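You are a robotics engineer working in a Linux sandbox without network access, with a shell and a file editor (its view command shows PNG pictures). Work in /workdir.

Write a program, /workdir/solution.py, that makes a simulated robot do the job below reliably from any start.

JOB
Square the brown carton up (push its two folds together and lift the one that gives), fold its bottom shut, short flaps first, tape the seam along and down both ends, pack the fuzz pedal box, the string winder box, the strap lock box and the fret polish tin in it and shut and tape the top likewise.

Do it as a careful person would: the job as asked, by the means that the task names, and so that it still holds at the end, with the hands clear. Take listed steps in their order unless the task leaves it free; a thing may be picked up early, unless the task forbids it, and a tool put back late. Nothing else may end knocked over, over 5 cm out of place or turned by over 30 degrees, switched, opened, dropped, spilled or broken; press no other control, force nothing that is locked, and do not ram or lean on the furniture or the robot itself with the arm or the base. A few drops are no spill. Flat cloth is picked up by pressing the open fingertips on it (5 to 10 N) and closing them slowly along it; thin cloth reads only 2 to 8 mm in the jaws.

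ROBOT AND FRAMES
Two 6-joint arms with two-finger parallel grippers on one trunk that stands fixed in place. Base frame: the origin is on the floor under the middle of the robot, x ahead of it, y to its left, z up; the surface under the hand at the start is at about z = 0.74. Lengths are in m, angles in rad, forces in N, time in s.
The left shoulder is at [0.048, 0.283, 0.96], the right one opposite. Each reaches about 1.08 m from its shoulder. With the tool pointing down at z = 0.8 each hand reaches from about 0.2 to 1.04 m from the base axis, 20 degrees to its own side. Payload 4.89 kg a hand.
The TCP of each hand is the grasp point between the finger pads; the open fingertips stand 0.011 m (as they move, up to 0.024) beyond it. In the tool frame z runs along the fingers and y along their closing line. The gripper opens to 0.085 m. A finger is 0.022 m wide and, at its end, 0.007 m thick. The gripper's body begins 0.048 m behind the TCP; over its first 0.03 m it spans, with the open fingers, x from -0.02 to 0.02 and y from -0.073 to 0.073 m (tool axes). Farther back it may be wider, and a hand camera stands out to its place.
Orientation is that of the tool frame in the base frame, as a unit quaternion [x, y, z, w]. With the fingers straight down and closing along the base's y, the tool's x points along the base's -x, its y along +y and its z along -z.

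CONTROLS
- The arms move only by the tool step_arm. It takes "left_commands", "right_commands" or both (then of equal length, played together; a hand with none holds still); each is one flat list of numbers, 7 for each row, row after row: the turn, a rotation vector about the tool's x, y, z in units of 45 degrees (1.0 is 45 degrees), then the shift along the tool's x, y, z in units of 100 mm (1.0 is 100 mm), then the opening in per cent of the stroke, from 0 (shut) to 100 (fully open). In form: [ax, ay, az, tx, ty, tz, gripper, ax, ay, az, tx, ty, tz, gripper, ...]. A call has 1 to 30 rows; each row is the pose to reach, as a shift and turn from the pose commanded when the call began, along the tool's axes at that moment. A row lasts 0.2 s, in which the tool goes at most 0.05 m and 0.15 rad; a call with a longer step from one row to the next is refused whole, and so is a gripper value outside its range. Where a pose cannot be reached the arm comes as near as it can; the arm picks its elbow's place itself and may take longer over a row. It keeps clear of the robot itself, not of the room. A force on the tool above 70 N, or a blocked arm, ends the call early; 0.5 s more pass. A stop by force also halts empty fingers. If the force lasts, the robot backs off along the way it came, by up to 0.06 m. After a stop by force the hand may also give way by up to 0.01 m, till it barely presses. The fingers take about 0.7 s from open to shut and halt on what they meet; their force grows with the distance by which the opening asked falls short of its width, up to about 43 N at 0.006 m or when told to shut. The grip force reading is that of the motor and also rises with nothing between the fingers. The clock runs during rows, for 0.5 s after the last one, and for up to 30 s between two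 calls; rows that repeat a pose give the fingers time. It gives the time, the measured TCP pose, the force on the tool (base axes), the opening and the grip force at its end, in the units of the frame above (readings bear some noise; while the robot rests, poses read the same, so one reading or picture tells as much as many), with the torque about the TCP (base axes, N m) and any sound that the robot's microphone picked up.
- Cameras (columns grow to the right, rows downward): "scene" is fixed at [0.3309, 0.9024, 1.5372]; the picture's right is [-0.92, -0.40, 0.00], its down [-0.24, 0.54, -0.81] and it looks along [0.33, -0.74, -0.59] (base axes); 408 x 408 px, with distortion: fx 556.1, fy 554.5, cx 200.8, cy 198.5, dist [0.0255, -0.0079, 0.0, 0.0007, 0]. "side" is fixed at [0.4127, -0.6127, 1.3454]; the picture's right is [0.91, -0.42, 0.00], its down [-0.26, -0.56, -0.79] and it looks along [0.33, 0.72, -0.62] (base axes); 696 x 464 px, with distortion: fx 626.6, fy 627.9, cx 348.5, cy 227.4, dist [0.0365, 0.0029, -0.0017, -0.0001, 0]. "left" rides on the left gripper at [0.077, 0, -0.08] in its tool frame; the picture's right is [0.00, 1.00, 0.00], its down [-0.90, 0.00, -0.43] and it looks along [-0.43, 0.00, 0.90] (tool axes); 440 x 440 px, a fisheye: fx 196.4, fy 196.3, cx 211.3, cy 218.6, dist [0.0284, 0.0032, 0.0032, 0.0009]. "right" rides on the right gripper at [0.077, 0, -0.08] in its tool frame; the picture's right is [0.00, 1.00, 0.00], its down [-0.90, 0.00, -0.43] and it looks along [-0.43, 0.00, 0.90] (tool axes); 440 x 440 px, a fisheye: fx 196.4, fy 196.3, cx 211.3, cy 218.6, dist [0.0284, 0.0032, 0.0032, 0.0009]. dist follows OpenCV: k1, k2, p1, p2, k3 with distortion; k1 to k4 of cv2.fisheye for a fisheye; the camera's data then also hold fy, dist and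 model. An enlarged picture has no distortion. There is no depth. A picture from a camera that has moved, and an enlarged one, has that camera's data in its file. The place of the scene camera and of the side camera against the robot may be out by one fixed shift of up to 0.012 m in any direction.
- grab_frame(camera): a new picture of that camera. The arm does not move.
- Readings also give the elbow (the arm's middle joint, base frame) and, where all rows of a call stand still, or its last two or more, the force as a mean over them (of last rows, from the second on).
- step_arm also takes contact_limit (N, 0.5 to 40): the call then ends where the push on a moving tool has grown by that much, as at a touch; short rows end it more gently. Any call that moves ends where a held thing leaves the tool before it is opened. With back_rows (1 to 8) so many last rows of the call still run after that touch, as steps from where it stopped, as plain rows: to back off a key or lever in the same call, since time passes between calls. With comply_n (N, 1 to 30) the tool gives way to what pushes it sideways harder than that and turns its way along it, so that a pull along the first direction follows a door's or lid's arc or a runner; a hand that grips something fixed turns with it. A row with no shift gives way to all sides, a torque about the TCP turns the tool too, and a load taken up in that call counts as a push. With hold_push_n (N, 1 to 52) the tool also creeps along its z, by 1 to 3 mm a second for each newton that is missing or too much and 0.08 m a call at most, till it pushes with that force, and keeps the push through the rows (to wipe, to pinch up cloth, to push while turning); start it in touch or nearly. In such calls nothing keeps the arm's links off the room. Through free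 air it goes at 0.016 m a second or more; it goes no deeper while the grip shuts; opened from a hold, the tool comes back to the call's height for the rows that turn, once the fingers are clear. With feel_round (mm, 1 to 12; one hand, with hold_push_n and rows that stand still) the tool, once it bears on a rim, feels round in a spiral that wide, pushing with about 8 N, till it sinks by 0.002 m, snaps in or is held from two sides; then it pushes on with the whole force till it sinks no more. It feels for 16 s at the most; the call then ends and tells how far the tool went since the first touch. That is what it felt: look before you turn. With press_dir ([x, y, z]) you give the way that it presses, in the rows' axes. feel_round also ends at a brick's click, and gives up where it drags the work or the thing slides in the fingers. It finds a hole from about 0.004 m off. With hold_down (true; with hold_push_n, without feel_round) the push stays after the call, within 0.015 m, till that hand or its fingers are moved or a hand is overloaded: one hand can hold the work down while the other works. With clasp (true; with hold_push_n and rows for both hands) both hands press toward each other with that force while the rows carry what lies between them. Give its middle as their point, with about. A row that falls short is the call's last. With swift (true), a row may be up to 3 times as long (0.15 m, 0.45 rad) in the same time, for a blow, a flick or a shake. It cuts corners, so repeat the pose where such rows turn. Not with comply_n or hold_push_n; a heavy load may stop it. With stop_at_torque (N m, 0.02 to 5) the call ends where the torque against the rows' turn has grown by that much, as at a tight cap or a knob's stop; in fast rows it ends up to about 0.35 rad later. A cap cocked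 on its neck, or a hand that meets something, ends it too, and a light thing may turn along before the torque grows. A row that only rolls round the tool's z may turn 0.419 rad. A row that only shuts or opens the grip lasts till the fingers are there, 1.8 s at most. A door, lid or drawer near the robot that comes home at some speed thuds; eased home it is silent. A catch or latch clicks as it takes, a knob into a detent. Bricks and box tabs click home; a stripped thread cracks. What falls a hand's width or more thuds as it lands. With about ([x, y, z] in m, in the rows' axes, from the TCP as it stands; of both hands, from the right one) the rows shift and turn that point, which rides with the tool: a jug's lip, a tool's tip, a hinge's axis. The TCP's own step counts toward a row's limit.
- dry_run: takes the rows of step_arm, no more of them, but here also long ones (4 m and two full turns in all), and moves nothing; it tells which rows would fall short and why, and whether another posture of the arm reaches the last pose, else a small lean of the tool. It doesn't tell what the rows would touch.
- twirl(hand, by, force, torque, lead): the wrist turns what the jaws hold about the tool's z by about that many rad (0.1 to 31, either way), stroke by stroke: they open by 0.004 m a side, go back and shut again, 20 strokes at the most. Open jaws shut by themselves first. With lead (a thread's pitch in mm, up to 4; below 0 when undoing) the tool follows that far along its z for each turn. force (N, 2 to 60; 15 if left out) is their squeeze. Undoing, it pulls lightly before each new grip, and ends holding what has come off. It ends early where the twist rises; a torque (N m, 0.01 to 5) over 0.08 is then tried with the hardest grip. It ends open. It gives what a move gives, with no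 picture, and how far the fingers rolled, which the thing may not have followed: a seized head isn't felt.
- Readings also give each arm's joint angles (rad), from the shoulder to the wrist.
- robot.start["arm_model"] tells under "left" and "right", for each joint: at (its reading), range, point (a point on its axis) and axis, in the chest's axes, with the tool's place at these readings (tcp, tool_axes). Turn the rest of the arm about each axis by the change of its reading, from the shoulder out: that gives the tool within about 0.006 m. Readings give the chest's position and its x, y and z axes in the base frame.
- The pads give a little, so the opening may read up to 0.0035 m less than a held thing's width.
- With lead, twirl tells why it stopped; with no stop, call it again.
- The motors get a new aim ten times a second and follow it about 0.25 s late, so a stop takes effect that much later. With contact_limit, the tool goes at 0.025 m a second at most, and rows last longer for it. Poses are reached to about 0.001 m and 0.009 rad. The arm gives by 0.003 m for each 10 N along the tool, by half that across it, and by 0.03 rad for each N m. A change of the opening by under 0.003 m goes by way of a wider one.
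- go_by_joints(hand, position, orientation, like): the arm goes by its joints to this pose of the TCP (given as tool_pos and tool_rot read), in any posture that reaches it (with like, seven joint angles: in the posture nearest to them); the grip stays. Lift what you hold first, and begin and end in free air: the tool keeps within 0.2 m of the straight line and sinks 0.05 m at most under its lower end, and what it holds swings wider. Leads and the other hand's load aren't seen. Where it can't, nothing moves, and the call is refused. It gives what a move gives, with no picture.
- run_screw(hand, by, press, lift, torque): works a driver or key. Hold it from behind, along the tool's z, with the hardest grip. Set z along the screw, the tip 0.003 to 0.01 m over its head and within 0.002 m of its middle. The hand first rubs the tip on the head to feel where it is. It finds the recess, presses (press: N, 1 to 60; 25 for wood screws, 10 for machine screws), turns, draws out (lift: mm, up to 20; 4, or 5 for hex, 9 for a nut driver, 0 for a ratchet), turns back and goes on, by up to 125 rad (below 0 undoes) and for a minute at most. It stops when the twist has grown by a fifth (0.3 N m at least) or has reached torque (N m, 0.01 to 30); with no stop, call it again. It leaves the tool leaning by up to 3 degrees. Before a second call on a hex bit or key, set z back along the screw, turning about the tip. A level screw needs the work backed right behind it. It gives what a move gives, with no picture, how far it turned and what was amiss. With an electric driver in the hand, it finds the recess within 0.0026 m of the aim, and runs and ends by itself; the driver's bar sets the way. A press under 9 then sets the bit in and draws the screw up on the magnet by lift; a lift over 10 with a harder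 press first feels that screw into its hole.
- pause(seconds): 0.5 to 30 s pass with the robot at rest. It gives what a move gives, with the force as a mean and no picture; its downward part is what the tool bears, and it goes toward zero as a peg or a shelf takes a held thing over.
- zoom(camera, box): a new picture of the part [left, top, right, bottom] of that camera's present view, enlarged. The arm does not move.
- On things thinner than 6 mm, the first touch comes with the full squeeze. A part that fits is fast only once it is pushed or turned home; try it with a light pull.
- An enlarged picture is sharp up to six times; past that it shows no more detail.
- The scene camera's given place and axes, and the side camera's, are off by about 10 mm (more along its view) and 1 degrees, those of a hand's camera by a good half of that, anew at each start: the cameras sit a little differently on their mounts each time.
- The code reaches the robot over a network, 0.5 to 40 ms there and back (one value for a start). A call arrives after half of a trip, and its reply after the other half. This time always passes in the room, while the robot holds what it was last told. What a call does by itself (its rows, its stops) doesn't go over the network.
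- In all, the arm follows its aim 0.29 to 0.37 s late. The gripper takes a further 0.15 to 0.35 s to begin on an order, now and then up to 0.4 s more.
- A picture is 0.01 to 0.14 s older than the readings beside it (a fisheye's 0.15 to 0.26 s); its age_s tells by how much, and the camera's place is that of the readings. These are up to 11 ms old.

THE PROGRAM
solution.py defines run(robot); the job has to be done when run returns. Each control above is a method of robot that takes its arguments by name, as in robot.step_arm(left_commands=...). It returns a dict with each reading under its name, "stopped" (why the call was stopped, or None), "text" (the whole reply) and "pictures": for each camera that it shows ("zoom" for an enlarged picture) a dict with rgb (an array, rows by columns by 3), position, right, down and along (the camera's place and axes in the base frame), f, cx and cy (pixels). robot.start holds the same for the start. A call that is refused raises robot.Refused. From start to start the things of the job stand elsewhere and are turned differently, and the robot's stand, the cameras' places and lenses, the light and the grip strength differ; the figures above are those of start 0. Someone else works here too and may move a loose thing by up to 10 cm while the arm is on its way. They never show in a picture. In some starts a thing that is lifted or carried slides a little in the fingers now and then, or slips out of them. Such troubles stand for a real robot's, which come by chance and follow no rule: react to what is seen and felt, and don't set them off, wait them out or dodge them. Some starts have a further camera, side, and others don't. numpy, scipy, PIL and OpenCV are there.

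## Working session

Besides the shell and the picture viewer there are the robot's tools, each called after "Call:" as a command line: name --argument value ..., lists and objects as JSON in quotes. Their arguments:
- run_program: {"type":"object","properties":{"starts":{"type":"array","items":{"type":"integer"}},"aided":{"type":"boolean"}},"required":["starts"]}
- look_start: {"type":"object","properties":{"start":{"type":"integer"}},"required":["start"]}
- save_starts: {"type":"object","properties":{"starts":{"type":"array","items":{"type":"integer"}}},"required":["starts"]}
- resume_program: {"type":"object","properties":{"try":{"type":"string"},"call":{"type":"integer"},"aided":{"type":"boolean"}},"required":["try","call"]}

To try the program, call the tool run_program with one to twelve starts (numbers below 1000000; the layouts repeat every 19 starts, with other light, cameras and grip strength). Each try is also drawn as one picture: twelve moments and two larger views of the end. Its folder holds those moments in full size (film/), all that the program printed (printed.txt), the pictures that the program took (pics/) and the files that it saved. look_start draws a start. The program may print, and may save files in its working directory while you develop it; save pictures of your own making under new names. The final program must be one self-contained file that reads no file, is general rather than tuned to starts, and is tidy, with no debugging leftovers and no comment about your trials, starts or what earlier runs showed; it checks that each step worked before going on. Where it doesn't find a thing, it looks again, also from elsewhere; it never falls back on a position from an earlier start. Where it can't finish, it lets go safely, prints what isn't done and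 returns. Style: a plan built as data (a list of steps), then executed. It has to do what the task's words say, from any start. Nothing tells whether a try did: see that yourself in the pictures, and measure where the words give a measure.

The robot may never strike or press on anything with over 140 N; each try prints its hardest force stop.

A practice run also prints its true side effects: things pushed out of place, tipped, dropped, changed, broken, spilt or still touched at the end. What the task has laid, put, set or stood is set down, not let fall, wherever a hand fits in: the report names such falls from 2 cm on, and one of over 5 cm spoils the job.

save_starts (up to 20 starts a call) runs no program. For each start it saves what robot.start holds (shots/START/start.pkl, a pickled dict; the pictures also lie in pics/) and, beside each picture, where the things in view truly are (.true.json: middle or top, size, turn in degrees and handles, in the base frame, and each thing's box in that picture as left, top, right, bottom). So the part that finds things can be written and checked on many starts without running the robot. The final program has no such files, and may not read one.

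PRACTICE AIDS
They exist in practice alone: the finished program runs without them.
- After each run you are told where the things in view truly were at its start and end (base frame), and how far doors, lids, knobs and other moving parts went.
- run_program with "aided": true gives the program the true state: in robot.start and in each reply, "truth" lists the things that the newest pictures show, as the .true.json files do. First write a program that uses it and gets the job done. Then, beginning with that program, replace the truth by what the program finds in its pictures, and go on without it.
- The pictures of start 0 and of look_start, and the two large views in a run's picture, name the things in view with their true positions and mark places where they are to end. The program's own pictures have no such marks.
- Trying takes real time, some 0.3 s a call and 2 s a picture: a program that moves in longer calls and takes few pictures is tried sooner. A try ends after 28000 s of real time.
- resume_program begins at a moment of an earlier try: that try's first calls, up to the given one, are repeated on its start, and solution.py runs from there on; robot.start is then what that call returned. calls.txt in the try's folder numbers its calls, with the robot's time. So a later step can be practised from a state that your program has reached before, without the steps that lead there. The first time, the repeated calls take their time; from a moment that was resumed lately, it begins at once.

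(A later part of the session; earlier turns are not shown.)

```bash
cd /workdir; sed -n 300,570p src/d_job.py; cat mk; cat dv/harness.py
```

```text
    # ---- taping

    def take_gun(self):
        arms = self.arms
        for k, offset in enumerate(OVERLOOKS):
            middle = at(self.gun, [0.07, 0, 0])
            view = self.look_at("right", middle, np.multiply(offset, [1, 0.5, 1.08]), 0.25 if k else 0.17)
            gun = self.eyes.gun([view], middle, 0.3)
            if DEBUG: seen_gun(self, gun)
            if gun is not None:
                break
        else:
            raise Lost("the tape gun is not to be seen")
        self.gun, grasp = gun, gun @ GUN_GRASP
        self.go(right=backed(grasp, 0.07), grips={"right": 80})
        arms.ease(right=grasp)
        arms.take("right", HANDLE_WIDTH)
        arms.must(right=raised(grasp, 0.06), speed=0.06, rest=4)
        if DEBUG: note('gun torque', fm(np.array(arms.reply['right_ft_torque']) @ gun[:3, :3], 2))

    def holds_gun(self):
        return self.arms.holding.get("right", 0) > HANDLE_WIDTH / 2

    def put_gun_back(self):
        arms, grasp = self.arms, self.gun @ GUN_GRASP
        arms.travel(right=[raised(grasp, 0.25), raised(grasp, 0.03)])
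        arms.touch("right", raised(grasp, -0.008), 3)
        arms.fingers("right", 70)
        arms.must(right=backed(arms.aim["right"], 0.07), rest=3)

    def is_gun_down(self):
        return not self.holds_gun() and self.arms.gap("right") > 2 * HANDLE_WIDTH

    def gun_at(self, *station):
        return self.seam @ gun_on(*station) @ GUN_GRASP

    def roll(self, station, speed=0.02, rest=0):
        """Roll the gun to a station on one face of the carton, keeping up its push."""
        facing, _, newtons = station[2:]
        self.arms.rub("right", self.gun_at(*station), self.seam[:3, :3] @ [-cos(facing), 0, -sin(facing)], newtons, speed, rest)
        if DEBUG: note('roller', fm(at(inv(self.seam) @ self.arms.pose('right') @ inv(GUN_GRASP), ROLLER)*1000,1))

    def settle(self, x, z, facing, lead, newtons):
        """The roller bears on the face through (x, z): take that face's place from where the roller is."""
        normal = np.array([cos(facing), 0, sin(facing)])
        contact = at(inv(self.seam) @ self.arms.pose("right") @ inv(GUN_GRASP), ROLLER) - ROLLER_RADIUS * normal
        error = normal * ((contact - [x, 0, z]) @ normal)
        self.seam = self.seam @ shift(error)
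        self.arms.aim["right"] = self.gun_at(*(contact - error)[::2], facing, lead, newtons)
        if DEBUG: note('settle', fm(error*1000,1))

    def tape(self):
        """Lay one strip up the far wall, along the seam and down the near wall, and cut it."""
        if not self.holds_gun():
            self.take_gun()
        arms, top, gun, wall = self.arms, self.carton.top(), self.gun_at, LENGTH / 2 + CARD
        self.seam = top
        over, on = easiest("left", [[raised(straddle(top, lean), z) for z in (0.075, 0)] for lean in (35, 45)])
        self.go(left=over, grips={"left": 68})
        arms.must(left=on, speed=0.04)
        arms.lean_on("left", 24)
        above = gun(wall + 0.018, 0.05, 0, 13, 0)
        arms.travel(right=[drawn_in("right", raised(arms.aim["right"], BENCH + 0.28 - arms.aim["right"][2, 3])),
                           shift(0, -0.1, 0) @ above, above, gun(wall + 0.014, -0.05, 0, 13, 0)])
        if not arms.touch("right", gun(wall - 0.012, -0.05, 0, 13, 0), 2.5):
            raise Trouble("the roller did not meet the far wall")
        self.settle(wall, 0, 0, 13, 1)
        arms.heard = ""
        self.roll((wall, -0.05, 0, 13, 6), rest=8)
        self.roll((wall, -0.012, 0, 15, 6), 0.012, 2)
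        arms.must(right=[gun(wall, -0.003, 0, 17, 5), gun(wall - 0.002, -0.002, 45, 18, 5), gun(wall - 0.012, 0, 90, 18, 5)],
                  speed=0.012, rate=0.2, rest=2)
        self.roll((wall - 0.012, 0, 90, 18, 8), rest=3)
        self.roll((0.05, 0, 90, 5, 8))
        self.roll((0, 0, 90, 0, 8), rest=4)
        self.settle(0, 0, 90, 0, 8)
        side = beside_seam(top)
        arms.must(left=shift(-0.01, 0, 0.035) @ arms.aim["left"], speed=0.05)
        arms.travel(left=[shift(-0.04, 0.1, 0.02) @ arms.aim["left"], shift(0, 0.03, 0.04) @ side, raised(side, 0.012)],
                    grips={"left": 0})
        arms.must(left=side, speed=0.03)
        arms.lean_on("left", 24)
        self.roll((-0.05, 0, 90, 10, 8))
        self.roll((-0.092, 0, 90, 26, 8), 0.025, 2)
        arms.must(right=[gun(-wall - 0.003, 0, 90, 30, 5), gun(-wall - 0.003, 0, 135, 38, 2),
                         gun(-wall - 0.003, -0.002, 180, 48, 0), gun(-wall - 0.002, -0.009, 180, 56, 0)], speed=0.03, rate=0.2)
        self.roll((-wall, -0.009, 180, 56, 6), rest=8)
        self.roll((-wall, -0.056, 180, 56, 6), 0.012, 2)
        self.carton = self.carton._replace(near=90, far=90, left=90, right=90)
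        for lead in (48, 44, 41, 38, 35, 32):
            blade = max(0, 0.0256 * cos(lead) - 0.0118 * sin(lead) - ROLLER_RADIUS)
            arms.must(right=gun(-wall - blade, -0.056, 180, lead, 3), rate=0.2, rest=2)
            if "snap" in arms.heard:
                break
        arms.must(right=[gun(-wall - 0.035, -0.056, 180, 45, 0), gun(-wall - 0.05, 0.06, 180, 30, 0)], speed=0.08)
        arms.travel(left=shift(0, 0.02, 0.05) @ arms.aim["left"], right=shift(0, -0.15, 0) @ arms.aim["right"])

    def is_taped(self):
        """Whether tape is seen along the seam and down the near wall; glare may hide it from one place."""
        carton = self.inspect(["left"])
        covered = self.eyes.taped(carton, self.views[0])
        if not covered.all():
            covered |= self.eyes.taped(carton, self.look_at("left", at(carton.top(), [-0.05, 0, 0]), (-0.24, 0.06, 0.2), 0.16))
        return covered[:20].mean() > 0.85 and covered[20:].mean() > 0.6 and "snap" in self.arms.heard

    # ---- packing

    def find(self, item):
        """How a thing lies on the bench."""
        for k, offset in enumerate(OVERLOOKS):
            near = self.items[item][:3, 3]
            view = self.look_at("left", near, offset, 0.3 if k else 0.13)
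            lying = self.eyes.item(item, [view], near, 0.13 + 0.04 * k, self.carton.solids())
            if DEBUG: seen_item(self, item, lying)
            if lying is not None:
                self.items[item] = lying
                return lying
        raise Lost("the %s is not to be seen" % item.name)

    def pack(self, item):
        arms, width = self.arms, item.size[1]
        lying = self.find(item)
        grasp, way = packing_poses(item, lying, self.carton)
        self.go(left=backed(grasp, 0.06), grips={"left": (width + 0.018) / STROKE})
        view = self.eyes.picture("left", item_solids(item, lying), 0.1)
        again = self.eyes.item(item, [view], lying[:3, 3], 0.15, self.carton.solids())
        if DEBUG: seen_item(self, item, again)
        if again is not None and apart(again, lying)[0] > 0.007:
            self.items[item] = again
            raise Trouble("the %s has been moved" % item.name)
        arms.ease(left=grasp)
        arms.take("left", width)
        self.carried = grasp
        arms.must(left=raised(grasp, 0.05), speed=0.08)
        self.go(left=way[0])
        arms.must(left=way[1:3], speed=0.07, rest=2)
        arms.ease(left=way[3])
        arms.touch("left", raised(way[-1], -0.016), 2)
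        arms.fingers("left", (width + 0.006) / STROKE)
        self.withdraw(way, item.tilt)

    def withdraw(self, way, tilt):
        """Take the empty hand out of the carton; if that hangs on it, go back and stand the hand up a little."""
        arms, low = self.arms, self.arms.aim["left"]
        for less in (0, 4, 8):
            loose = shift(low[:3, 3]) @ turn(self.carton.base()[:3, 0], -np.sign(tilt) * less) @ shift(-low[:3, 3]) @ low
            arms.must(left=[low, loose, raised(loose, 0.03)], speed=0.05, rest=5)
            if arms.force("left")[2] > -0.9:
                return arms.must(left=way[1::-1], speed=0.07)
        arms.must(left=low, speed=0.05)
        raise Lost("the left hand does not come free of the carton")

    def is_packed(self, item):
        middle, row = at(self.inspect(["left"]).base(), [item.x / 2, 0, 0]), np.sign(item.tilt)
        for offset in ((-0.02, -0.02 * row, 0.35), (-0.06, -0.03 * row, 0.37)):
            view = self.look_at("left", middle, offset, 0.14)
            inside = self.eyes.item(item, [view], middle, 0.12, packed=True)
            if DEBUG: seen_item(self, item, inside, 'inside')
            if inside is not None and (np.abs(at(inv(self.carton.base()), inside[:3, 3])[:2]) < [LENGTH / 2, WIDTH / 2]).all():
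                self.items.pop(item, None)
                self.packed[item] = inside
                return True
        return False

    def push_aside(self, item):
        """Push a packed thing to the left wall with shut fingertips, to make room beside it."""
        arms, floor, (_, width, height) = self.arms, self.carton.floor(), item.size
        x, y, _ = at(inv(floor), self.packed[item][:3, 3])
        start, end, low = y - width / 2 - 0.02, WIDTH / 2 - width - 0.011, height - 0.014
        marks = ((0, 0.17), (0, 0.08), (start, height + 0.015), (start, low), (end, low), (end - 0.004, height + 0.015))
        way = easiest("left", [[floor @ shift(x, y, z) @ turn(X, np.degrees(y / KNUCKLES))
                                @ place([0, 0, 0], upright(180, lean), [0, 0, tip(0)]) for y, z in marks] for lean in (12, 18, 24)])
        self.go(left=way[0], grips={"left": 0})
        arms.must(left=way[1:3], speed=0.07, rest=2)
        arms.ease(left=way[3:5], rest=2)
        arms.must(left=[way[5], way[1], way[0]], speed=0.07)

    def is_aside(self, item):
        return self.is_packed(item) and at(inv(self.carton.base()), self.packed[item][:3, 3])[1] > (WIDTH - item.size[1]) / 2 - 0.008


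def packing_poses(item, lying, carton):
    """Where the left hand takes an item, and the way on which it lowers it into its corner.

    The knuckles only just fit between the long flaps, so the hand keeps them in the middle
    and tilts to bring the item to its side.
    """
    _, width, height = item.size
    floor = carton.floor()
    tips = max(0.009, height - 0.02)
    x, far = item.x, item.x > 0
    tilted = floor @ shift(x, (tips + KNUCKLES) * sin(item.tilt), 0.01 + width / 2 * abs(sin(item.tilt))) @ turn(X, item.tilt)
    options = []
    for lean in (12, 18, 24) if far else (0,) if item.round else (0, 5):
        off = 0 if far else max(0, -0.043 + 0.14 * sin(lean) - x)
        hold = place([off, 0, tips + 0.011 * sin(lean)], upright(180 * far, lean, 180), [0, 0, tip(55)])
        way = [floor @ shift(x, 0, z) @ hold for z in (0.18, 0.08)] + [raised(tilted @ hold, z) for z in (0.035, 0)]
        for yaw, roll in product(range(0, 360, 15 if item.round else 180), (0, -10, 10, -20, 20)):
            grasp = lying @ turn(Z, yaw) @ shift(0, 0, width / 2 * sin(abs(roll))) @ turn(X, roll) @ hold
            options.append((abs(roll) + lean / 3, [grasp, backed(grasp, 0.06)] + way))
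    best = easiest("left", [poses for _, poses in sorted(options, key=lambda option: option[0])])
    return best[0], best[2:]


# ---------------------------------------------------------------- the plan: (what, step, check, arguments...)

def shutting(end):
    return [
        ("turn the carton for taping its " + end, Job.set_for_taping, Job.is_in_place),
        ("fold the far short flap of the " + end, Job.fold_short, Job.is_folded, "far"),
        ("fold the near short flap of the " + end, Job.fold_short, Job.is_folded, "near"),
        ("fold the long flaps of the " + end, Job.fold_long, Job.are_long_flaps_in),
        ("take the tape gun for the " + end, Job.take_gun, Job.holds_gun),
        ("tape the " + end, Job.tape, Job.is_taped),
        ("put the tape gun back after the " + end, Job.put_gun_back, Job.is_gun_down),
    ]


PLAN = [
    ("find the things on the bench", Job.survey, Job.has_seen_all),
    ("see how the cameras sit", Job.calibrate, Job.is_calibrated),
    ("slide the flat carton into the clear", Job.draw_clear, Job.is_in_place),
    ("push its folds together and lift the one that gives", Job.part_layers, Job.is_parted),
    ("square the carton up", Job.raise_walls, Job.is_square),
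    ("stand it bottom up", Job.tip_over, Job.stands_on, "flaps"),
    *shutting("bottom"),
    ("tip the carton on its end", Job.tip_over, Job.stands_on, "end"),
    ("tip it on its bottom", Job.tip_over, Job.stands_on, "bottom"),
    ("slide it toward the things to pack", Job.set_for_packing, Job.is_in_place),
    ("pack the " + ITEMS[0].name, Job.pack, Job.is_packed, ITEMS[0]),
    ("make room beside it", Job.push_aside, Job.is_aside, ITEMS[0]),
    *(("pack the " + item.name, Job.pack, Job.is_packed, item) for item in ITEMS[1:]),
    *shutting("top"),
]


def carry_out(job, what, step, check, *args):
    """Do a step till its check says that it worked, three times at the most."""
    for job.attempt in range(3):
        try:
            step(job, *args)
        except (Trouble, job.arms.robot.Refused) as trouble:
            print("%s: %s" % (what, trouble))
            job.let_go()
        if check(job, *args):
            return
    raise Trouble("it did not work in three goes")


def run(robot):
    job = Job(robot)
    for k, entry in enumerate(PLAN):
        try:
            carry_out(job, *entry)
        except (Trouble, Lost, robot.Refused) as trouble:
            print("Stopped at '%s': %s." % (entry[0], trouble))
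            print("Not done: " + "; ".join(what for what, *_ in PLAN[k:]) + ".")
            break
    else:
        print("The carton is packed, shut and taped.")
    try:
        job.let_go()
    except (Trouble, robot.Refused) as trouble:
        print("The hands could not be drawn clear: %s." % trouble)
#!/usr/bin/env python3
"""mk [LAST [RUN STEP]]: build a development solution.py; mk final: the plain one"""
import sys,glob,pickle,base64,os,py_compile
os.chdir('/workdir'); a=sys.argv[1:]
parts=[open(f'src/{f}.py').read() for f in('a_base','b_model','c_eyes','d_job')]; s=''.join(parts)
if a[:1]==['final']: s=''.join(l for l in s.splitlines(True) if 'if DEBUG:' not in l)
else:
    j0=''.join(parts[:3]).count('\n')+1; state=''
    if len(a)>1:
        d=glob.glob(f'runs/{a[1]}*')[0]; raw=open(f'{d}/state_{int(a[2]):02d}.pkl','rb').read(); state=base64.b64encode(raw).decode()
        print('resume',os.path.basename(d),'call',pickle.loads(raw)['n'])
    s+=open('dv/harness.py').read()+f"JOB0,JOB1={j0},{j0+parts[3].count(chr(10))}\nLAST={a[0] if a else 99}\nSTATE='{state}'\n"
    if os.environ.get('X'): s+=open(os.environ['X']).read()
open('solution.py','w').write(s); py_compile.compile('solution.py',doraise=True)

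# ================================================================ development only
import pickle as _pk, base64 as _b64, sys as _sys, traceback as _tb, time as _time
from scipy.optimize import least_squares as _lsq
DEBUG = True
PEEK = (14, 27)
np.set_printoptions(precision=3, suppress=True, linewidth=200)
_log = open('log.txt', 'w')
def log(*a): _log.write(' '.join(map(str, a)) + '\n'); _log.flush()
def fm(v, n=0): return '(' + ','.join(f'{x:.{n}f}' for x in np.ravel(v)) + ')'
def fc(c): return f'{c.stance} {c.x*1000:.0f},{c.y*1000:.0f} y{c.yaw:.1f} s{c.skew:.1f} f{fm(c[5:])}'
def _line():
    f = _sys._getframe(); out = []
    while f:
        if f.f_code.co_filename == _line.__code__.co_filename and JOB0 <= f.f_lineno <= JOB1 and f.f_code.co_name not in ('go', 'look_at'):
            out.append(f'{f.f_code.co_name[:6]}:{f.f_lineno-JOB0+1}')
        f = f.f_back
    return out[0] if out else ''
_SKIP = ('time', 'tool_pos', 'tool_rot', 'ft_force', 'ft_torque', 'finger_gap', 'gripper_force', 'joint angles', 'elbow', 'chest position', 'chest axes', 'mean force', 'stops so far')
class Spy:
    def __init__(s, robot, n):
        s.r = robot; s.n = n; s.start = robot.start; s.Refused = robot.Refused; s.truths = []; s.shots = []
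    def __getattr__(s, name):
        f = getattr(s.r, name)
        def call(**kw):
            o = f(**kw); s.n += 1
            if name in ('zoom', 'grab_frame'):
                s.truths.append(o.get('truth')); s.shots.append(s.n)
            else:
                m = ''
                for h in HANDS:
                    if h + '_commands' in kw or name != 'step_arm':
                        F = o.get(h + '_mean force', o[h + '_ft_force'])
                        m += f" {h[0]}{fm(np.array(o[h+'_tool_pos'])*1000)} F{fm(F,1)} g{o[h+'_finger_gap']*1000:.0f}"
                log(f"[{s.n}] {_line()}{m}")
                for ln in o['text'].split('\n'):
                    if ln and ln.split(':')[0].replace('left_', '').replace('right_', '') not in _SKIP and 'joints allow' not in ln and 'still pressing' not in ln:
                        log('    >>', 'touch' if 'changed by as much as was asked' in ln else ln[:260])
            return o
        return call
def merged(truths):
    out = {}
    for tr in truths:
        for t in tr or []: out[t['name']] = t
    return out
def true_carton(tr, g):
    walls = [t['centre'] for n, t in tr.items() if n == 'brown carton' or n.endswith(' wall')]
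    flaps = [t for n, t in tr.items() if n.endswith(' flap')]
    if not walls: return None
    names = list(HINGE)
    def pts(c): return np.array([c.wall(n)[:3, 3] for n in names] + [at(c.wall(n), [0, 0, e * HINGE[n]]) for e in (1, -1) for n in names])
    P = np.array(walls + [t['pivot'] for t in flaps]); best = None
    for dyaw, dx, dy in [(0, 0, 0)] + list(product((-25, 0, 25), (-.04, .04), (-.04, .04))):
        c = g._replace(yaw=g.yaw + dyaw, x=g.x + dx, y=g.y + dy)
        for _ in range(3):
            D = np.linalg.norm(pts(c)[None] - P[:, None], axis=2); D[:len(walls), 4:] = 9; D[len(walls):, :4] = 9; k = D.argmin(1)
            mk = lambda v: g._replace(x=v[0], y=v[1], yaw=v[2], skew=v[3])
            r = _lsq(lambda v: np.r_[(pts(mk(v))[k] - P).ravel(), (v[3] - g.skew) * 1e-5], [c.x, c.y, c.yaw, c.skew], x_scale=[.01, .01, 5, 5]); c = mk(r.x)
        if best is None or r.cost < best[0]: best = (r.cost, c, k)
        if r.cost < 2e-5: break
    cost, c, k = best; low = {}
    for t, j in zip(flaps, k[len(walls):]):
        if j < 8: c = c._replace(**{names[j - 4]: t['now']})
        else: low[names[j - 8][0]] = t['now']
    true_carton.note = f'rms{np.sqrt(2*cost/len(P))*1000:.1f} tilt{tr["brown carton"]["tilt"] if "brown carton" in tr else "?"} low{low}'
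    return c
def true_gun(tr):
    t = tr.get('red tape gun')
    return t and shift(t['handles'][0]) @ turn(Z, t['yaw'])
def true_item(tr, i):
    t = tr.get(i.name)
    return t and on_bench(*t['centre'][:2], t['yaw'])
def note(*a): log('     ', *a)
def print(*a): log('!!', *a); _sys.stdout.write(' '.join(map(str, a)) + '\n')
_picture = Eyes.picture
_views = []
def _spy_picture(s, hand, *a):
    zoom = []; robot = s.arms.robot; f = robot.zoom
    robot.zoom = lambda **k: zoom.append(f(**k)) or zoom[0]
    v = _picture(s, hand, *a); del robot.zoom
    _views.append(dict(hand=hand, rgb=zoom[0]['pictures']['zoom']['rgb'], given=v.given, tool=v.tool, f=v.f, centre=v.centre)); return v
Eyes.picture = _spy_picture
def keep(job, kind, **d):
    spy = job.arms.robot; e = job.eyes
    d.update(kind=kind, truth=merged(spy.truths), views=list(_views), mount=e.mount, error=dict(e.error), white=dict(e.white), lit=dict(e.lit), carton=job.carton)
    _pk.dump({k: tuple(v) if isinstance(v, tuple) else v for k, v in d.items()}, open(f'look_{spy.n:03d}.pkl', 'wb'))
    spy.truths = []; _views.clear(); return d['truth']
def dT(A, B, per=360):
    if A is None: return 'NONE'
    if B is None: return fm(A[:2, 3] * 1e3) + f' y{yaw_of(A):.0f}'
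    return f'{fm(A[:2,3]*1e3)} y{yaw_of(A):.0f} err{fm((A[:2,3]-B[:2,3])*1e3,1)} {wrap(yaw_of(A)-yaw_of(B),per):+.1f}'
def seen_carton(job, share, c, kind='carton'):
    tr = keep(job, kind, guess=job.carton, seen=c); t = true_carton(tr, c); m = ''
    if t: m = f' err({(c.x-t.x)*1e3:+.1f},{(c.y-t.y)*1e3:+.1f}) y{c.yaw-t.yaw:+.1f} s{c.skew-t.skew:+.1f} true f{fm(t[5:])} {true_carton.note[:14]}'
    log(f'   SEEN {share:.2f}', fc(c), m)
def seen_bench(job):
    job.arms.robot.truths.append(job.arms.robot.start.get('truth')); tr = keep(job, 'bench')
    log('   SEEN bench', job.edge, job.carton and fc(job.carton), 'gun', dT(job.gun, true_gun(tr)), *[i.name[:5] + dT(job.items.get(i), true_item(tr, i), 180) for i in ITEMS])
def seen_gun(job, G): log('   SEEN gun', dT(G, true_gun(keep(job, 'gun', guess=job.gun))))
def seen_item(job, i, T, kind='item'):
    tr = keep(job, kind, guess=job.items.get(i), item=i); t = tr.get(i.name)
    log('   SEEN', kind, i.name[:6], dT(T, true_item(tr, i), 180), f"z{t['centre'][2]} t{t['tilt']}" if t else '')
_carry_out = carry_out
def carry_out(job, *entry):
    k = _PLAN.index(entry); spy = job.arms.robot
    log(f'== {k} {entry[0]} ({_time.time()-T0:.0f} s)')
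    _carry_out(job, *entry)
    if k in PEEK:
        t = job.carton.wall('near')[:3, 3]
        job.go(right=job.eyes.facing(t, t + [-0.2, -0.06, 0.17])); job.eyes.picture('right', [t], 0.14); keep(job, 'peek', guess=job.carton); job.go(right=job.lookout('right'))
    d = {a: b for a, b in job.__dict__.items() if a not in ('arms', 'eyes', 'views')}
    d['carton'] = tuple(d['carton']); d.update({k: {i.name: T for i, T in d[k].items()} for k in ('items', 'packed')})
    _pk.dump(dict(job=d, arms={a: getattr(job.arms, a) for a in ('aim', 'grip', 'holding')}, eyes={a: b for a, b in job.eyes.__dict__.items() if a != 'arms'}, n=spy.n, step=k + 1), open(f'state_{k+1:02d}.pkl', 'wb'))
_run, _Job, _PLAN, T0 = run, Job, list(PLAN), _time.time()
def run(robot):
    global Job
    st = _pk.loads(_b64.b64decode(STATE)) if STATE else None
    spy = Spy(robot, st['n'] if st else 0); PLAN[:] = _PLAN[st['step'] if st else 0:LAST + 1]
    if st:
        job = _Job.__new__(_Job); job.__dict__.update(st['job']); job.arms = Arms(spy); job.arms.__dict__.update(st['arms']); job.views = []
        job.eyes = Eyes.__new__(Eyes); job.eyes.__dict__.update(st['eyes']); job.eyes.arms = job.arms
        job.carton = Carton(*job.carton); job.__dict__.update({k: {i: T for i in ITEMS for n, T in st['job'].get(k, {}).items() if n == i.name} for k in ('items', 'packed')})
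        Job = lambda robot: job
    try: _run(spy)
    except Exception: log('CRASH', _tb.format_exc()[-900:])
    log(f'== end ({_time.time()-T0:.0f} s)')
```

```bash
cd /workdir; cat dv/data.py; cat dv/x9.py; cat dv/sub.py; ls dv
```

```text
"""offline access to the saved looks"""
import sys,glob,pickle,os,json,time
os.chdir('/workdir')
for f in ('a_base','b_model','c_eyes'): exec(compile(open(f'src/{f}.py').read(),f,'exec'))
from scipy.optimize import least_squares as _lsq
_h=open('dv/harness.py').read(); exec(_h[_h.index('def true_carton'):_h.index('def note')]); exec(_h[_h.index('def fm'):_h.index('def _line')])
DEBUG=True; NOTES=[]
def note(*a): NOTES.append(' '.join(map(str,a)))
exec(_h[_h.index('def dT'):_h.index('def seen_carton')])
np.set_printoptions(precision=3,suppress=True,linewidth=200)
LAY=json.load(open('layouts.json'))
def looks(pat,kinds=None):
    for f in sorted(glob.glob(f'runs/{pat}/look_*.pkl')):
        d=pickle.load(open(f,'rb')); d['file']=f; d['run']=f.split('/')[1]; d['id']=d['run'].replace('_start','s')+'/'+f[-7:-4]
        if kinds and d['kind'] not in kinds: continue
        if d['kind'] in('carton','calibrate','peek'): d['guess']=Carton(*d['guess'])
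        yield d
def sheet(ims,cols,h=330,out='v/a.png',labels=None):
    ims=[cv2.resize(i,(int(i.shape[1]*h/i.shape[0]),h),interpolation=cv2.INTER_AREA) for i in ims]
    w=max(i.shape[1] for i in ims); M=np.zeros((-(-len(ims)//cols)*h,cols*w,3),np.uint8)
    for k,i in enumerate(ims):
        if i.ndim==2: i=np.dstack([i]*3)
        i=np.ascontiguousarray(i)
        if labels: cv2.putText(i,labels[k],(3,12),0,.4,(255,255,0),1)
        M[k//cols*h:k//cols*h+h,k%cols*w:k%cols*w+i.shape[1]]=i
    cv2.imwrite(out,M[...,::-1])
class OffEyes(Eyes):
    def __init__(s,d):
        s.mount=d['mount']; s.error=dict(d.get('error') or dict.fromkeys(HANDS,np.eye(4))); s.white=dict(d.get('white') or dict.fromkeys(HANDS,np.ones(3))); s.lit=dict(d.get('lit',{}))
    def views(s,d):
        return [View(v['hand'],dict(rgb=v['rgb'],position=v['given'][:3,3],right=v['given'][:3,0],along=v['given'][:3,2],f=v['f'],cx=v['centre'][0],cy=v['centre'][1]),v['tool'],s.error[v['hand']],s.white[v['hand']]) for v in d['views']]
def draw(v,solids,like=None,col=(0,255,0)):
    im=np.clip(v.rgb,0,255).astype(np.uint8)
    if like is not None: im=np.dstack([im[...,0],im[...,1],(like*255).astype(np.uint8)])
    im=np.ascontiguousarray(im); cs,_=cv2.findContours(v.cover(solids),cv2.RETR_LIST,cv2.CHAIN_APPROX_NONE); cv2.drawContours(im,cs,-1,col,1); return im
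def dc(c,t): return f'dx{(c.x-t.x)*1000:+5.1f} dy{(c.y-t.y)*1000:+5.1f} yaw{c.yaw-t.yaw:+5.1f} sk{c.skew-t.skew:+5.1f} f{fm(np.subtract(c[5:],t[5:]))}'
def white_of(v):
    l=np.log(v.rgb+4); u=l[...,0]-l[...,1]; w=l[...,2]-l[...,1]
    P=np.array([[[x,y,.74] for y in np.arange(-.6,.1,.004)] for x in np.arange(.6,.9,.004)]); px=v.project(P)
    u,w,g=[sample(a,px) for a in (u,w,v.rgb[...,1])]; ok=(np.abs(u)<.13)&(np.abs(w)<.16)&(g>80)
    return np.exp([np.median(u[ok]),0,np.median(w[ok])])
exec(open('/workdir/dv/data.py').read())
ims=[]
for d in looks('04[89]*',['inside','item']):
    e=OffEyes(d); v=e.views(d)[0]; i=[k for k in ITEMS if k.name==d['item'][0]][0]; c=Carton(*d['carton']); NOTES.clear(); ins=d['kind']=='inside'
    near=at(c.base(),[i.x/2,0,0]) if ins else d['guess'][:3,3]
    T=e.item(i,[v],near,.12,packed=True) if ins else e.item(i,[v],near,.35,c.solids())
    print(d['id'],d['kind'],i.name[:6],dT(T,true_item(d['truth'],i),180),NOTES)
    if d['id'] in('049s13/267',): ims.append(draw(v,item_solids(i,true_item(d['truth'],i)),v.tinted(*i.colour,.016*v.f/.28))); ims.append(draw(v,[]))
sheet(ims[:4],4,380)
def sub(f,*pairs):
    s=open('/workdir/'+f).read()
    for a,b in pairs:
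        assert s.count(a)==1,(s.count(a),a)
        s=s.replace(a,b)
    open('/workdir/'+f,'w').write(s)
cal.pkl
cal_046_start15.pkl
cal_046_start17.pkl
cal_046_start7.pkl
data.py
harness.py
mock.py
sub.py
x1.py
x2.py
x3.py
x4.py
x5.py
x6.py
x7.py
x8.py
x9.py
```

```bash
cd /workdir; cat runs/050_start13/log.txt | cut -c1-260; echo; echo ------; grep -nE "SEEN|!!|==" runs/050_start1/log.txt | cut -c1-220; sed -n '/== 4/,$p' runs/050_start1/log.txt | cut -c1-220 | head -50
```

```text
== 0 find the things on the bench (0 s)
[1] survey:93 l(647,159,1150) F(0.1,-0.2,0.3) g85 r(647,-317,1149) F(0.2,-0.2,0.5) g85
      spot 0.93 2
      spot 0.85 4
      spot 0.86 2
      spot 0.64 2
      spot 0.27 2
      spot 0.84 2
   SEEN bench 0.7060000000000003 side 817,-164 y9.1 s88.0 f(0,0,0,0) gun (852,-556) y9 fuzz (826,78) y18 err(-5.9,8.1) +0.9 strin(976,97) y-29 err(-7.6,6.8) +0.7 strapNONE fret (868,178) y-0 err(-10.7,8.3) +37.9
[4] survey:93 l(714,266,1102) F(0.5,0.3,-0.2) g85 r(714,-428,1102) F(0.2,-0.1,-0.0) g85
      spot 0.86 2
      spot 0.69 5
      spot 0.71 2
      spot 0.00 2
      spot 0.00 2
      spot 0.54 2
   SEEN bench 0.7060000000000003 side 816,-165 y9.0 s88.0 f(0,0,0,0) gun (855,-557) y11 fuzz (826,78) y17 err(-5.8,8.4) +0.3 strin(976,97) y-29 err(-7.6,6.8) +0.7 strapNONE fret (867,182) y-16 err(-12.0,12.4) +21.9
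[7] survey:93 l(550,94,1206) F(-0.1,-0.3,0.1) g85 r(550,-250,1206) F(-0.5,0.2,0.0) g85
      spot 0.92 2
      spot 0.82 4
      spot 0.82 2
      spot 0.65 2
      spot 0.41 2
      spot 0.63 2
   SEEN bench 0.7060000000000003 side 817,-164 y9.1 s88.0 f(0,0,0,0) gun (852,-558) y9 fuzz (840,60) y18 err(7.8,-10.0) +0.9 strin(977,96) y-29 err(-7.4,5.9) +1.0 strapNONE fret (879,151) y4 err(-0.3,-18.6) +42.0
!! Stopped at 'find the things on the bench': it did not work in three goes.
!! Not done: find the things on the bench; see how the cameras sit; slide the flat carton into the clear; push its folds together and lift the one that gives; square the carton up; stand it bottom up; turn the carton for taping its bottom; fold the far short f
[10] let_go:83 l(535,99,1242) F(0.1,0.3,1.4) g85 r(536,-249,1243) F(0.3,-0.1,-0.8) g85
[11] let_go:85 l(802,-72,906) F(0.3,-0.2,0.1) g85 r(804,-393,905) F(0.5,0.0,0.0) g85
== end (46 s)

------
1:== 0 find the things on the bench (0 s)
9:   SEEN bench 0.7020000000000003 side 869,-72 y-0.9 s88.0 f(0,0,0,0) gun (819,-440) y4 fuzz (797,108) y-80 err(0.2,-4.3) -0.2 strin(946,241) y-15 err(-0.3,-6.1) +1.3 strap(839,239) y82 err(0.5,-5.3) +1.1 fret (925,164)
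10:== 1 see how the cameras sit (18 s)
25:   SEEN 1.00 side 863,-79 y0.0 s88.0 f(0,0,0,0)  err(-0.1,+0.6) y+0.0 s+0.3 true f(-0,0,0,0) rms0.5 tilt0 l
26:== 2 slide the flat carton into the clear (117 s)
36:   SEEN 0.95 side 774,-107 y0.2 s88.0 f(0,0,0,0)  err(-1.5,+0.3) y+0.1 s+0.2 true f(-0,0,0,0) rms0.5 tilt0 l
37:== 3 push its folds together and lift the one that gives (165 s)
44:   SEEN 0.88 side 774,-106 y0.2 s74.9 f(0,0,0,0)  err(-1.5,+0.6) y+0.1 s+0.2 true f(-0,0,0,0) rms0.4 tilt0 l
45:== 4 square the carton up (216 s)
57:   SEEN 0.86 side 774,-69 y0.6 s10.5 f(0,0,0,0)  err(-1.2,+0.2) y-0.0 s-0.1 true f(-0,0,0,0) rms0.5 tilt0 l
62:!! square the carton up: a move was cut short: stopped in row 6 (left hand): the force on the tool changed by as much as was asked; the commanded pose now lies on the row's line, as far along as the tool got
73:   SEEN 0.90 side 774,-68 y0.6 s10.6 f(0,0,0,0)  err(-1.1,+0.7) y-0.1 s-0.0 true f(-0,0,0,0) rms0.5 tilt0 l
78:!! square the carton up: a move was cut short: stopped in row 4 (left hand): the force on the tool changed by as much as was asked; the commanded pose now lies on the row's line, as far along as the tool got
83:   SEEN 0.90 side 774,-68 y0.6 s10.7 f(0,0,0,0)  err(-1.1,+0.7) y-0.1 s+0.1 true f(-0,0,0,0) rms0.5 tilt0 l
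84:!! Stopped at 'square the carton up': it did not work in three goes.
85:!! Not done: square the carton up; stand it bottom up; turn the carton for taping its bottom; fold the far short flap of the bottom; fold the near short flap of the bottom; fold the long flaps of the bottom; take the 
88:== end (388 s)
== 4 square the carton up (216 s)
[40] raise_:174 l(773,24,785) F(0.0,-0.1,-0.3) g34 r(775,-366,819) F(0.2,-0.2,-0.3) g26
[41] raise_:175 l(774,23,766) F(0.2,-0.7,-0.2) g34 r(775,-365,798) F(0.1,-0.5,0.2) g26
[42] raise_:178 l(775,-1,769) F(-0.2,10.9,7.2) g34 r(776,-240,902) F(-0.4,-4.6,11.2) g26
[43] raise_:178 l(774,-0,766) F(-1.0,14.8,0.2) g34 r(776,-215,898) F(-2.5,-13.4,10.2) g26
[44] raise_:184 l(719,185,1042) F(0.2,0.3,0.1) g34
[45] raise_:185 r(776,-129,860) F(-0.2,-0.5,0.9) g26
[46] raise_:185 r(776,-129,860) F(-0.1,-0.5,0.7) g26
      [126.0, 54.0, 126.0]
[47] raise_:188 r(776,-271,906) F(0.1,-0.5,1.0) g26
[48] inspec:60 l(750,34,1040) F(0.1,-0.0,-0.0) g34 r(751,-287,1040) F(-0.0,0.1,0.1) g26
[49] inspec:60 l(750,34,1040) F(-0.2,0.1,-0.1) g34 r(751,-287,1040) F(-0.2,0.2,-0.3) g26
   SEEN 0.86 side 774,-69 y0.6 s10.5 f(0,0,0,0)  err(-1.2,+0.2) y-0.0 s-0.1 true f(-0,0,0,0) rms0.5 tilt0 l
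[52] raise_:174 l(777,60,804) F(9.5,-6.2,33.2) g39 r(776,-197,933) F(0.2,0.3,0.3) g26
[53] raise_:174 l(777,59,803) F(10.7,-7.4,32.5) g40 r(776,-197,933) F(-0.1,0.1,0.0) g26
[54] raise_:175 l(770,61,775) F(-0.3,0.1,2.9) g46 r(775,-199,923) F(0.1,-0.3,-0.7) g26
    >> touch
!! square the carton up: a move was cut short: stopped in row 6 (left hand): the force on the tool changed by as much as was asked; the commanded pose now lies on the row's line, as far along as the tool got
[55] let_go:83 l(771,66,786) F(1.9,-0.3,5.2) g41 r(775,-192,930) F(0.6,-0.3,-1.2) g26
    >> stopped in row 3 (left hand): the held thing left the tool; the commanded pose is now the measured one
[56] let_go:83 l(771,70,795) F(2.6,-1.5,4.9) g39 r(776,-186,939) F(-0.5,-0.3,-0.8) g26
    >> stopped in row 2 (left hand): the held thing left the tool; the commanded pose is now the measured one
[57] let_go:83 l(769,72,800) F(-2.0,-0.7,2.5) g37 r(775,-180,948) F(0.1,-0.8,0.3) g26
[58] let_go:83 l(769,72,800) F(-1.2,0.1,3.3) g37 r(775,-180,948) F(-0.0,-0.3,0.4) g26
[59] let_go:83 l(769,77,807) F(-0.8,0.1,1.3) g34 r(775,-173,955) F(0.0,0.6,1.1) g26
[60] let_go:85 l(748,80,1035) F(-0.0,0.1,0.0) g34 r(748,-242,1039) F(0.1,0.1,0.0) g26
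[61] let_go:85 l(748,80,1035) F(-0.0,-0.3,0.1) g34 r(748,-242,1039) F(-0.3,0.1,-0.2) g26
[62] inspec:60 l(750,79,1038) F(0.0,0.0,-0.1) g34 r(749,-243,1038) F(0.2,0.1,-0.1) g26
   SEEN 0.90 side 774,-68 y0.6 s10.6 f(0,0,0,0)  err(-1.1,+0.7) y-0.1 s-0.0 true f(-0,0,0,0) rms0.5 tilt0 l
[65] raise_:174 l(773,61,787) F(-0.2,-2.1,7.3) g34 r(776,-197,934) F(-0.1,0.3,0.5) g26
[66] raise_:174 l(772,62,786) F(-0.3,-1.4,1.7) g34 r(776,-197,934) F(0.0,-0.0,-0.1) g26
[67] raise_:175 l(773,62,779) F(0.2,0.5,-0.5) g34 r(776,-197,925) F(0.2,0.5,0.8) g26
    >> touch
!! square the carton up: a move was cut short: stopped in row 4 (left hand): the force on the tool changed by as much as was asked; the commanded pose now lies on the row's line, as far along as the tool got
[68] let_go:83 l(773,78,816) F(-0.6,0.3,-0.9) g34 r(775,-172,956) F(0.1,0.4,-0.4) g26
[69] let_go:85 l(749,81,1038) F(-0.3,0.3,-0.1) g34 r(749,-242,1038) F(-0.1,0.2,0.1) g26
[70] let_go:85 l(749,81,1038) F(0.1,-0.2,-0.0) g34 r(749,-242,1038) F(0.1,-0.1,0.0) g26
[71] inspec:60 l(750,80,1039) F(0.2,0.3,0.1) g34 r(750,-243,1038) F(-0.1,-0.1,-0.0) g26
   SEEN 0.90 side 774,-68 y0.6 s10.7 f(0,0,0,0)  err(-1.1,+0.7) y-0.1 s+0.1 true f(-0,0,0,0) rms0.5 tilt0 l
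!! Stopped at 'square the carton up': it did not work in three goes.
!! Not done: square the carton up; stand it bottom up; turn the carton for taping its bottom; fold the far short flap of the bottom; fold the near short flap of the bottom; fold the long flaps of the bottom; take the tap
[74] let_go:83 l(739,97,1073) F(-0.3,-0.3,0.1) g34 r(740,-260,1073) F(-1.0,0.3,-1.5) g26
[75] let_go:85 l(749,81,1038) F(-0.1,-0.1,-0.0) g34 r(750,-243,1038) F(0.1,-0.1,-0.1) g26
== end (388 s)
```

```bash
cd /workdir; sed -n '/== 10/,$p' runs/050_start17/log.txt | cut -c1-300 | head -90; grep -E "SEEN" runs/050_start17/log.txt | cut -c1-200 | head -14
```

```text
== 10 take the tape gun for the bottom (533 s)
[105] take_g:307 l(740,6,1134) F(0.1,-0.1,0.4) g0 r(879,-645,990) F(0.2,-0.3,-0.2) g0
      spot 0.87 2
   SEEN gun (816,-634) y7 err(-1.7,-2.1) +1.7
[107] take_g:315 r(796,-635,819) F(-0.1,-0.4,-0.5) g68
[108] take_g:316 r(849,-630,773) F(0.5,0.0,0.8) g68
[109] take_g:317 r(849,-630,772) F(0.0,-0.3,0.2) g22
[110] take_g:318 r(848,-630,832) F(-0.1,-0.1,-3.9) g22
      gun torque (-0.07,0.35,-0.04)
== 11 tape the bottom (560 s)
[111] tape:359 l(735,-283,1009) F(0.1,-0.1,0.2) g58
[112] tape:360 l(736,-282,941) F(-0.6,0.3,7.7) g58
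[113] tape:361 l(736,-282,934) F(-0.4,0.9,20.1) g60
[114] tape:363 r(904,-353,1173) F(0.0,-0.7,-4.2) g22
[115] tape:363 r(901,-350,1072) F(0.0,0.0,-4.0) g22
[116] tape:365 r(885,-346,1073) F(1.1,-1.0,-4.5) g22
    >> touch
      settle (1.6,0.0,0.0)
[117] roll:340 r(881,-345,1070) F(4.2,-2.1,-2.2) g22
      roller (113.1,-2.4,-50.7)
[118] roll:340 r(874,-341,1106) F(3.7,-1.7,-4.6) g22
    >> heard: rip, rip
      roller (112.0,-1.5,-14.1)
[119] tape:371 r(847,-330,1130) F(1.0,0.1,1.5) g22
    >> heard: rip
[120] roll:340 r(846,-330,1130) F(0.6,-0.0,3.5) g22
      roller (89.3,-0.8,11.0)
[121] roll:340 r(853,-332,1133) F(0.7,0.0,5.4) g22
    >> heard: rip
      roller (49.8,-0.8,11.6)
[122] roll:340 r(824,-321,1131) F(0.7,-0.4,2.6) g22
    >> heard: rip, rip
      roller (-0.6,-1.0,11.7)
      settle (-0.0,-0.0,-0.3)
[123] tape:378 l(729,-282,941) F(0.8,0.3,0.6) g72
    >> stopped in row 4 (left hand): the held thing left the tool; the commanded pose is now the measured one
[124] tape:378 l(727,-283,970) F(0.6,-0.2,-0.8) g58
[125] tape:378 l(727,-283,970) F(-0.1,0.1,-0.2) g58
[126] tape:379 l(814,-227,963) F(0.3,1.2,0.4) g0
    >> left hand out of reach, approached as far as the arm can: row 22 (row 22: joint 3 at its end (1 is at the shoulder); short by 0.008 m and 0.0 rad)
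!! tape the bottom: a move was cut short: out of reach
[127] let_go:74 r(824,-321,1211) F(0.0,0.1,-4.5) g22
[128] put_gu:326 r(847,-630,803) F(0.2,-0.2,-4.6) g22
    >> heard: snap
[129] put_gu:327 r(846,-631,773) F(0.0,-0.2,-1.9) g22
    >> touch
[130] put_gu:328 r(846,-631,773) F(-0.1,-0.0,-0.2) g60
[131] put_gu:329 r(796,-637,823) F(-0.7,0.1,-0.1) g60
[132] let_go:83 l(811,-193,993) F(-0.9,-0.9,0.2) g0 r(769,-640,852) F(0.4,-0.5,0.1) g60
[133] let_go:85 l(769,-144,1134) F(0.2,-0.1,0.0) g0 r(774,-468,1134) F(0.0,0.2,0.1) g60
[134] inspec:60 l(768,-144,1133) F(-0.1,-0.1,0.1) g0
   SEEN 0.72 flaps 793,-306 y-21.9 s1.4 f(88,88,58,88)  err(+0.3,+0.3) y+0.8 s-0.5 true f(90,90,90,90) rms0.4 tilt90 
      taped ..........##########......
[136] is_tap:403 l(616,-237,1092) F(0.0,-0.0,-0.2) g0 r(737,-618,1133) F(-0.1,-0.0,-0.1) g60
      taped ..........##########......
[138] take_g:307 l(738,6,1134) F(-0.1,0.1,-0.3) g0 r(880,-637,991) F(0.1,0.3,-0.0) g60
      spot 0.90 2
   SEEN gun (814,-635) y8 err(-1.8,-1.4) +1.5
[140] take_g:315 r(794,-639,820) F(0.1,0.0,-0.2) g69
[141] take_g:316 r(844,-631,772) F(-0.1,0.1,0.3) g69
[142] take_g:317 r(844,-631,772) F(0.5,0.0,0.7) g22
[143] take_g:318 r(844,-632,832) F(-0.0,0.4,0.4) g0
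    >> stopped in row 9 (right hand): the held thing left the tool; the commanded pose is now the measured one
!! tape the bottom: what the right hand held slipped out
[144] let_go:83 l(726,23,1168) F(0.0,1.0,-0.5) g0 r(816,-636,859) F(-0.1,0.0,0.0) g0
[145] let_go:85 l(768,-146,1135) F(0.2,-0.3,0.1) g0 r(768,-470,1133) F(-0.1,0.3,-0.1) g0
[146] inspec:60 l(768,-144,1132) F(0.2,0.1,-0.4) g0
   SEEN 0.71 flaps 793,-306 y-22.0 s1.4 f(88,88,58,88)  err(-0.1,+0.6) y+0.8 s-0.5 true f(90,90,90,90) rms0.4 tilt90 
      taped ..........##########......
[148] is_tap:403 l(616,-235,1095) F(-0.1,0.1,0.1) g0 r(738,-616,1134) F(-0.1,0.1,-0.0) g0
      taped ..........##########......
[150] take_g:307 l(739,4,1132) F(-0.2,-0.2,0.0) g0 r(877,-639,990) F(-0.2,0.1,-0.1) g0
      spot 0.73 2
   SEEN gun (815,-624) y2 err(-2.2,-1.8) +1.5
[152] take_g:315 r(795,-624,820) F(0.4,0.2,-0.1) g68
[153] take_g:316 r(845,-623,773) F(0.4,0.5,0.4) g68
[154] take_g:317 r(845,-624,773) F(0.3,-0.2,0.1) g22
[155] take_g:318 r(845,-623,832) F(0.0,0.2,-4.0) g22
      gun torque (-0.05,0.42,0.00)
[156] tape:359 l(736,-283,1011) F(-0.3,0.2,-0.0) g58
[157] tape:360 l(736,-283,936) F(0.6,0.2,1.8) g58
[158] tape:361 l(736,-283,935) F(-0.9,1.0,20.5) g59
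[159] tape:363 r(903,-352,1171) F(0.8,0.3,-3.4) g22
[160] tape:363 r(899,-350,1072) F(0.0,0.1,-4.5) g22
[161] tape:365 r(885,-346,1070) F(1.8,-1.0,-4.3) g22
    >> touch
      settle (0.9,0.0,0.0)
[162] roll:340 r(880,-344,1070) F(4.5,-2.3,-3.1) g22
      roller (113.7,-1.3,-50.4)
[163] roll:340 r(874,-341,1107) F(3.4,-1.7,-4.7) g22
   SEEN bench 0.6460000000000002 side 751,-223 y11.5 s88.0 f(0,0,0,0) gun (816,-636) y4 fuzz (729,-35) y-2 err(8.5,6.7) +0.2 strin(917,-2) y18 err(11.4,4.9) +0.3 strap(698,82) y114 err(-3.9,0.6) +1.3 
   SEEN 1.00 side 737,-224 y13.3 s88.0 f(0,0,0,0)  err(-1.8,+0.2) y+1.1 s+0.3 true f(-0,0,0,0) rms0.5 tilt0 l
   SEEN 0.77 side 720,-300 y0.1 s88.5 f(0,0,0,0)  err(-0.7,+0.3) y+0.9 s+0.7 true f(-0,0,0,0) rms0.5 tilt0 l
   SEEN 0.85 side 718,-301 y-0.2 s75.5 f(0,0,0,0)  err(-2.5,+0.5) y+0.8 s-0.1 true f(-0,0,0,0) rms0.6 tilt0 l
   SEEN 0.72 side 718,-300 y0.5 s4.1 f(0,0,0,0)  err(-0.8,+0.5) y+1.1 s-0.1 true f(-0,0,0,0) rms0.5 tilt0 l
   SEEN 0.76 flaps 757,-302 y-89.5 s-0.0 f(1,2,0,0)  err(-0.1,+1.0) y+1.1 s+0.5 true f(0,-0,0,0) rms0.5 tilt90 
   SEEN 0.75 flaps 794,-307 y-17.3 s9.8 f(1,1,1,1)  err(-0.3,+1.1) y+1.1 s+0.2 true f(0,-0,0,-0) rms0.3 tilt90 
   SEEN 0.70 flaps 811,-304 y-24.0 s2.5 f(0,61,-1,1)  err(-0.4,+1.5) y+0.6 s-0.4 true f(0,60,-1,-0) rms0.4 tilt90 
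   SEEN 0.64 flaps 799,-296 y-23.9 s2.1 f(60,61,-1,1)  err(-0.3,+0.3) y+1.1 s-0.3 true f(61,60,-1,-0) rms0.4 tilt90 
   SEEN 0.71 flaps 794,-305 y-22.1 s1.9 f(88,88,53,40)  err(+0.0,+0.7) y+1.0 s-0.2 true f(88,88,52,45) rms0.3 tilt90 
   SEEN gun (816,-634) y7 err(-1.7,-2.1) +1.7
   SEEN 0.72 flaps 793,-306 y-21.9 s1.4 f(88,88,58,88)  err(+0.3,+0.3) y+0.8 s-0.5 true f(90,90,90,90) rms0.4 tilt90 
   SEEN gun (814,-635) y8 err(-1.8,-1.4) +1.5
   SEEN 0.71 flaps 793,-306 y-22.0 s1.4 f(88,88,58,88)  err(-0.1,+0.6) y+0.8 s-0.5 true f(90,90,90,90) rms0.4 tilt90 
```

```bash
cd /workdir; sed -n '/== 19/,$p' runs/050_start10/log.txt | cut -c1-220 | head -70; for s in 14 6; do grep -E "!!|^== |taped" runs/050_start$s/log.txt | cut -c1-100 | grep -vE "^==" ; done
```

```text
== 19 pack the strap lock box (1127 s)
[230] find:412 l(634,171,941) F(-0.2,-0.1,-0.3) g46 r(591,-484,1065) F(0.3,-0.2,-0.2) g26
      spot 0.77 1
   SEEN item strap  (639,147) y23 err(-0.1,1.2) -0.5 z0.753 t0
[232] pack:424 l(650,150,975) F(-0.3,0.2,0.1) g64
[233] pack:424 l(649,149,830) F(0.3,-0.1,-0.3) g64
      spot 0.88 1
   SEEN item strap  (641,146) y23 err(1.5,-0.1) +0.1 z0.753 t0
[235] pack:431 l(648,153,769) F(0.8,-0.1,0.7) g64
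[236] pack:432 l(648,153,770) F(0.0,0.1,0.2) g46
[237] pack:434 l(649,152,820) F(-0.2,0.2,-0.3) g46
[238] pack:435 l(604,-170,959) F(0.1,0.1,-0.7) g46
[239] pack:436 l(602,-200,828) F(0.1,-0.4,-0.4) g46
[240] pack:437 l(603,-199,792) F(0.2,0.3,-0.9) g46
[241] pack:438 l(602,-200,783) F(0.5,-0.4,0.1) g46
    >> touch
[242] pack:439 l(602,-200,783) F(-0.0,0.0,0.0) g52
[243] withdr:447 l(602,-199,812) F(-0.1,0.1,0.1) g52
[244] withdr:449 l(602,-172,957) F(-1.4,-0.6,-0.9) g52
[245] inspec:60 l(620,-10,1065) F(0.6,-0.3,0.3) g52
[246] inspec:60 l(620,-10,1065) F(0.1,0.0,-0.1) g52
   SEEN 0.72 bottom 645,-173 y0.6 s-2.5 f(6,0,-1,-1)  err(-0.4,+1.5) y+0.1 s-0.2 true f(0,0,-1,-1) rms0.4 tilt90 
[248] is_pac:456 l(678,-159,1014) F(-0.2,-0.1,0.1) g52 r(590,-485,1064) F(0.1,0.2,0.1) g26
      spot 0.85 1
   SEEN inside strap  (591,-205) y-1 err(0.8,0.9) +0.1 z0.76 t0
== 20 pack the fret polish tin (1197 s)
[250] find:412 l(813,124,942) F(0.0,-0.2,-0.2) g52 r(590,-485,1065) F(0.0,-0.3,-0.1) g26
      spot 0.81 1
   SEEN item fret p (819,100) y5 err(-0.4,0.9) -19.3 z0.755 t0
[252] pack:424 l(821,100,975) F(0.5,0.3,0.7) g69
[253] pack:424 l(820,98,831) F(0.4,-0.1,-0.4) g69
      spot 0.29 1
   SEEN item fret p NONE z0.755 t0
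[255] pack:431 l(823,102,772) F(-0.5,-0.4,0.0) g69
[256] pack:432 l(823,101,772) F(-0.1,-0.1,0.0) g51
[257] pack:434 l(822,102,822) F(0.5,0.1,0.0) g51
[258] pack:435 l(602,-171,958) F(0.1,-0.4,-0.8) g51
[259] pack:436 l(602,-153,829) F(0.1,0.3,-0.6) g51
[260] pack:437 l(602,-152,796) F(-0.8,2.3,0.3) g51
    >> touch
!! pack the fret polish tin: a move was cut short: stopped in row 7 (left hand): the force on the tool changed by as much as was asked; the commanded pose now lies on the row's line, as far along as the tool got
[261] let_go:79 l(603,-153,940) F(-0.1,0.3,-0.7) g51
[262] let_go:80 l(820,100,792) F(0.1,-0.0,-0.7) g51
[263] let_go:81 l(820,100,772) F(-0.4,0.8,1.9) g51
    >> touch
[264] let_go:82 l(820,100,772) F(0.2,0.1,0.0) g66
[265] let_go:83 l(819,100,811) F(0.7,0.6,0.4) g66 r(579,-501,1100) F(0.1,-0.4,-0.4) g26
[266] let_go:85 l(621,-12,1064) F(0.1,-0.3,0.8) g66 r(620,-335,1065) F(0.1,0.2,0.2) g26
[267] let_go:85 l(621,-12,1064) F(0.0,0.1,0.1) g66 r(620,-335,1065) F(-0.1,0.0,-0.1) g26
[268] inspec:60 l(619,-13,1065) F(-0.0,0.1,-0.1) g66
   SEEN 0.71 bottom 645,-173 y0.2 s-2.4 f(6,0,-1,-1)  err(-0.1,+1.1) y-0.1 s-0.3 true f(0,0,-1,-1) rms0.5 tilt90 
[270] is_pac:456 l(669,-175,1013) F(0.0,-0.1,0.2) g66 r(590,-485,1066) F(-0.2,-0.1,-0.1) g26
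      spot 0.00 0
   SEEN inside fret p NONE z0.755 t0
[272] is_pac:456 l(647,-200,1040) F(0.1,-0.2,0.0) g66 r(589,-485,1064) F(0.0,0.0,0.1) g26
      spot 0.00 0
   SEEN inside fret p NONE z0.755 t0
[274] find:412 l(812,124,942) F(0.0,-0.0,0.1) g66 r(590,-484,1064) F(-0.1,-0.1,0.1) g26
      spot 0.81 1
   SEEN item fret p (817,100) y28 err(-0.5,1.3) +3.5 z0.755 t0
[276] pack:424 l(817,101,973) F(0.2,-0.6,1.0) g70
[277] pack:424 l(818,101,831) F(0.4,-0.0,-0.3) g69
      spot 0.00 0
   SEEN item fret p NONE z0.755 t0
[279] pack:431 l(818,101,770) F(0.2,-0.3,0.1) g69
[280] pack:432 l(818,101,770) F(0.0,0.2,0.3) g51
[281] pack:434 l(817,102,821) F(-1.2,0.2,-1.5) g51
[282] pack:435 l(603,-173,959) F(0.0,-0.3,-0.7) g51
[283] pack:436 l(600,-152,827) F(0.2,-0.3,-0.6) g51
[284] pack:437 l(601,-151,796) F(0.3,0.0,1.0) g51
      taped ##########################
      taped ##########################
!! The carton is packed, shut and taped.
      taped .#########################
      taped ##########################
      taped #######################...
      taped ##########################
!! The carton is packed, shut and taped.
```

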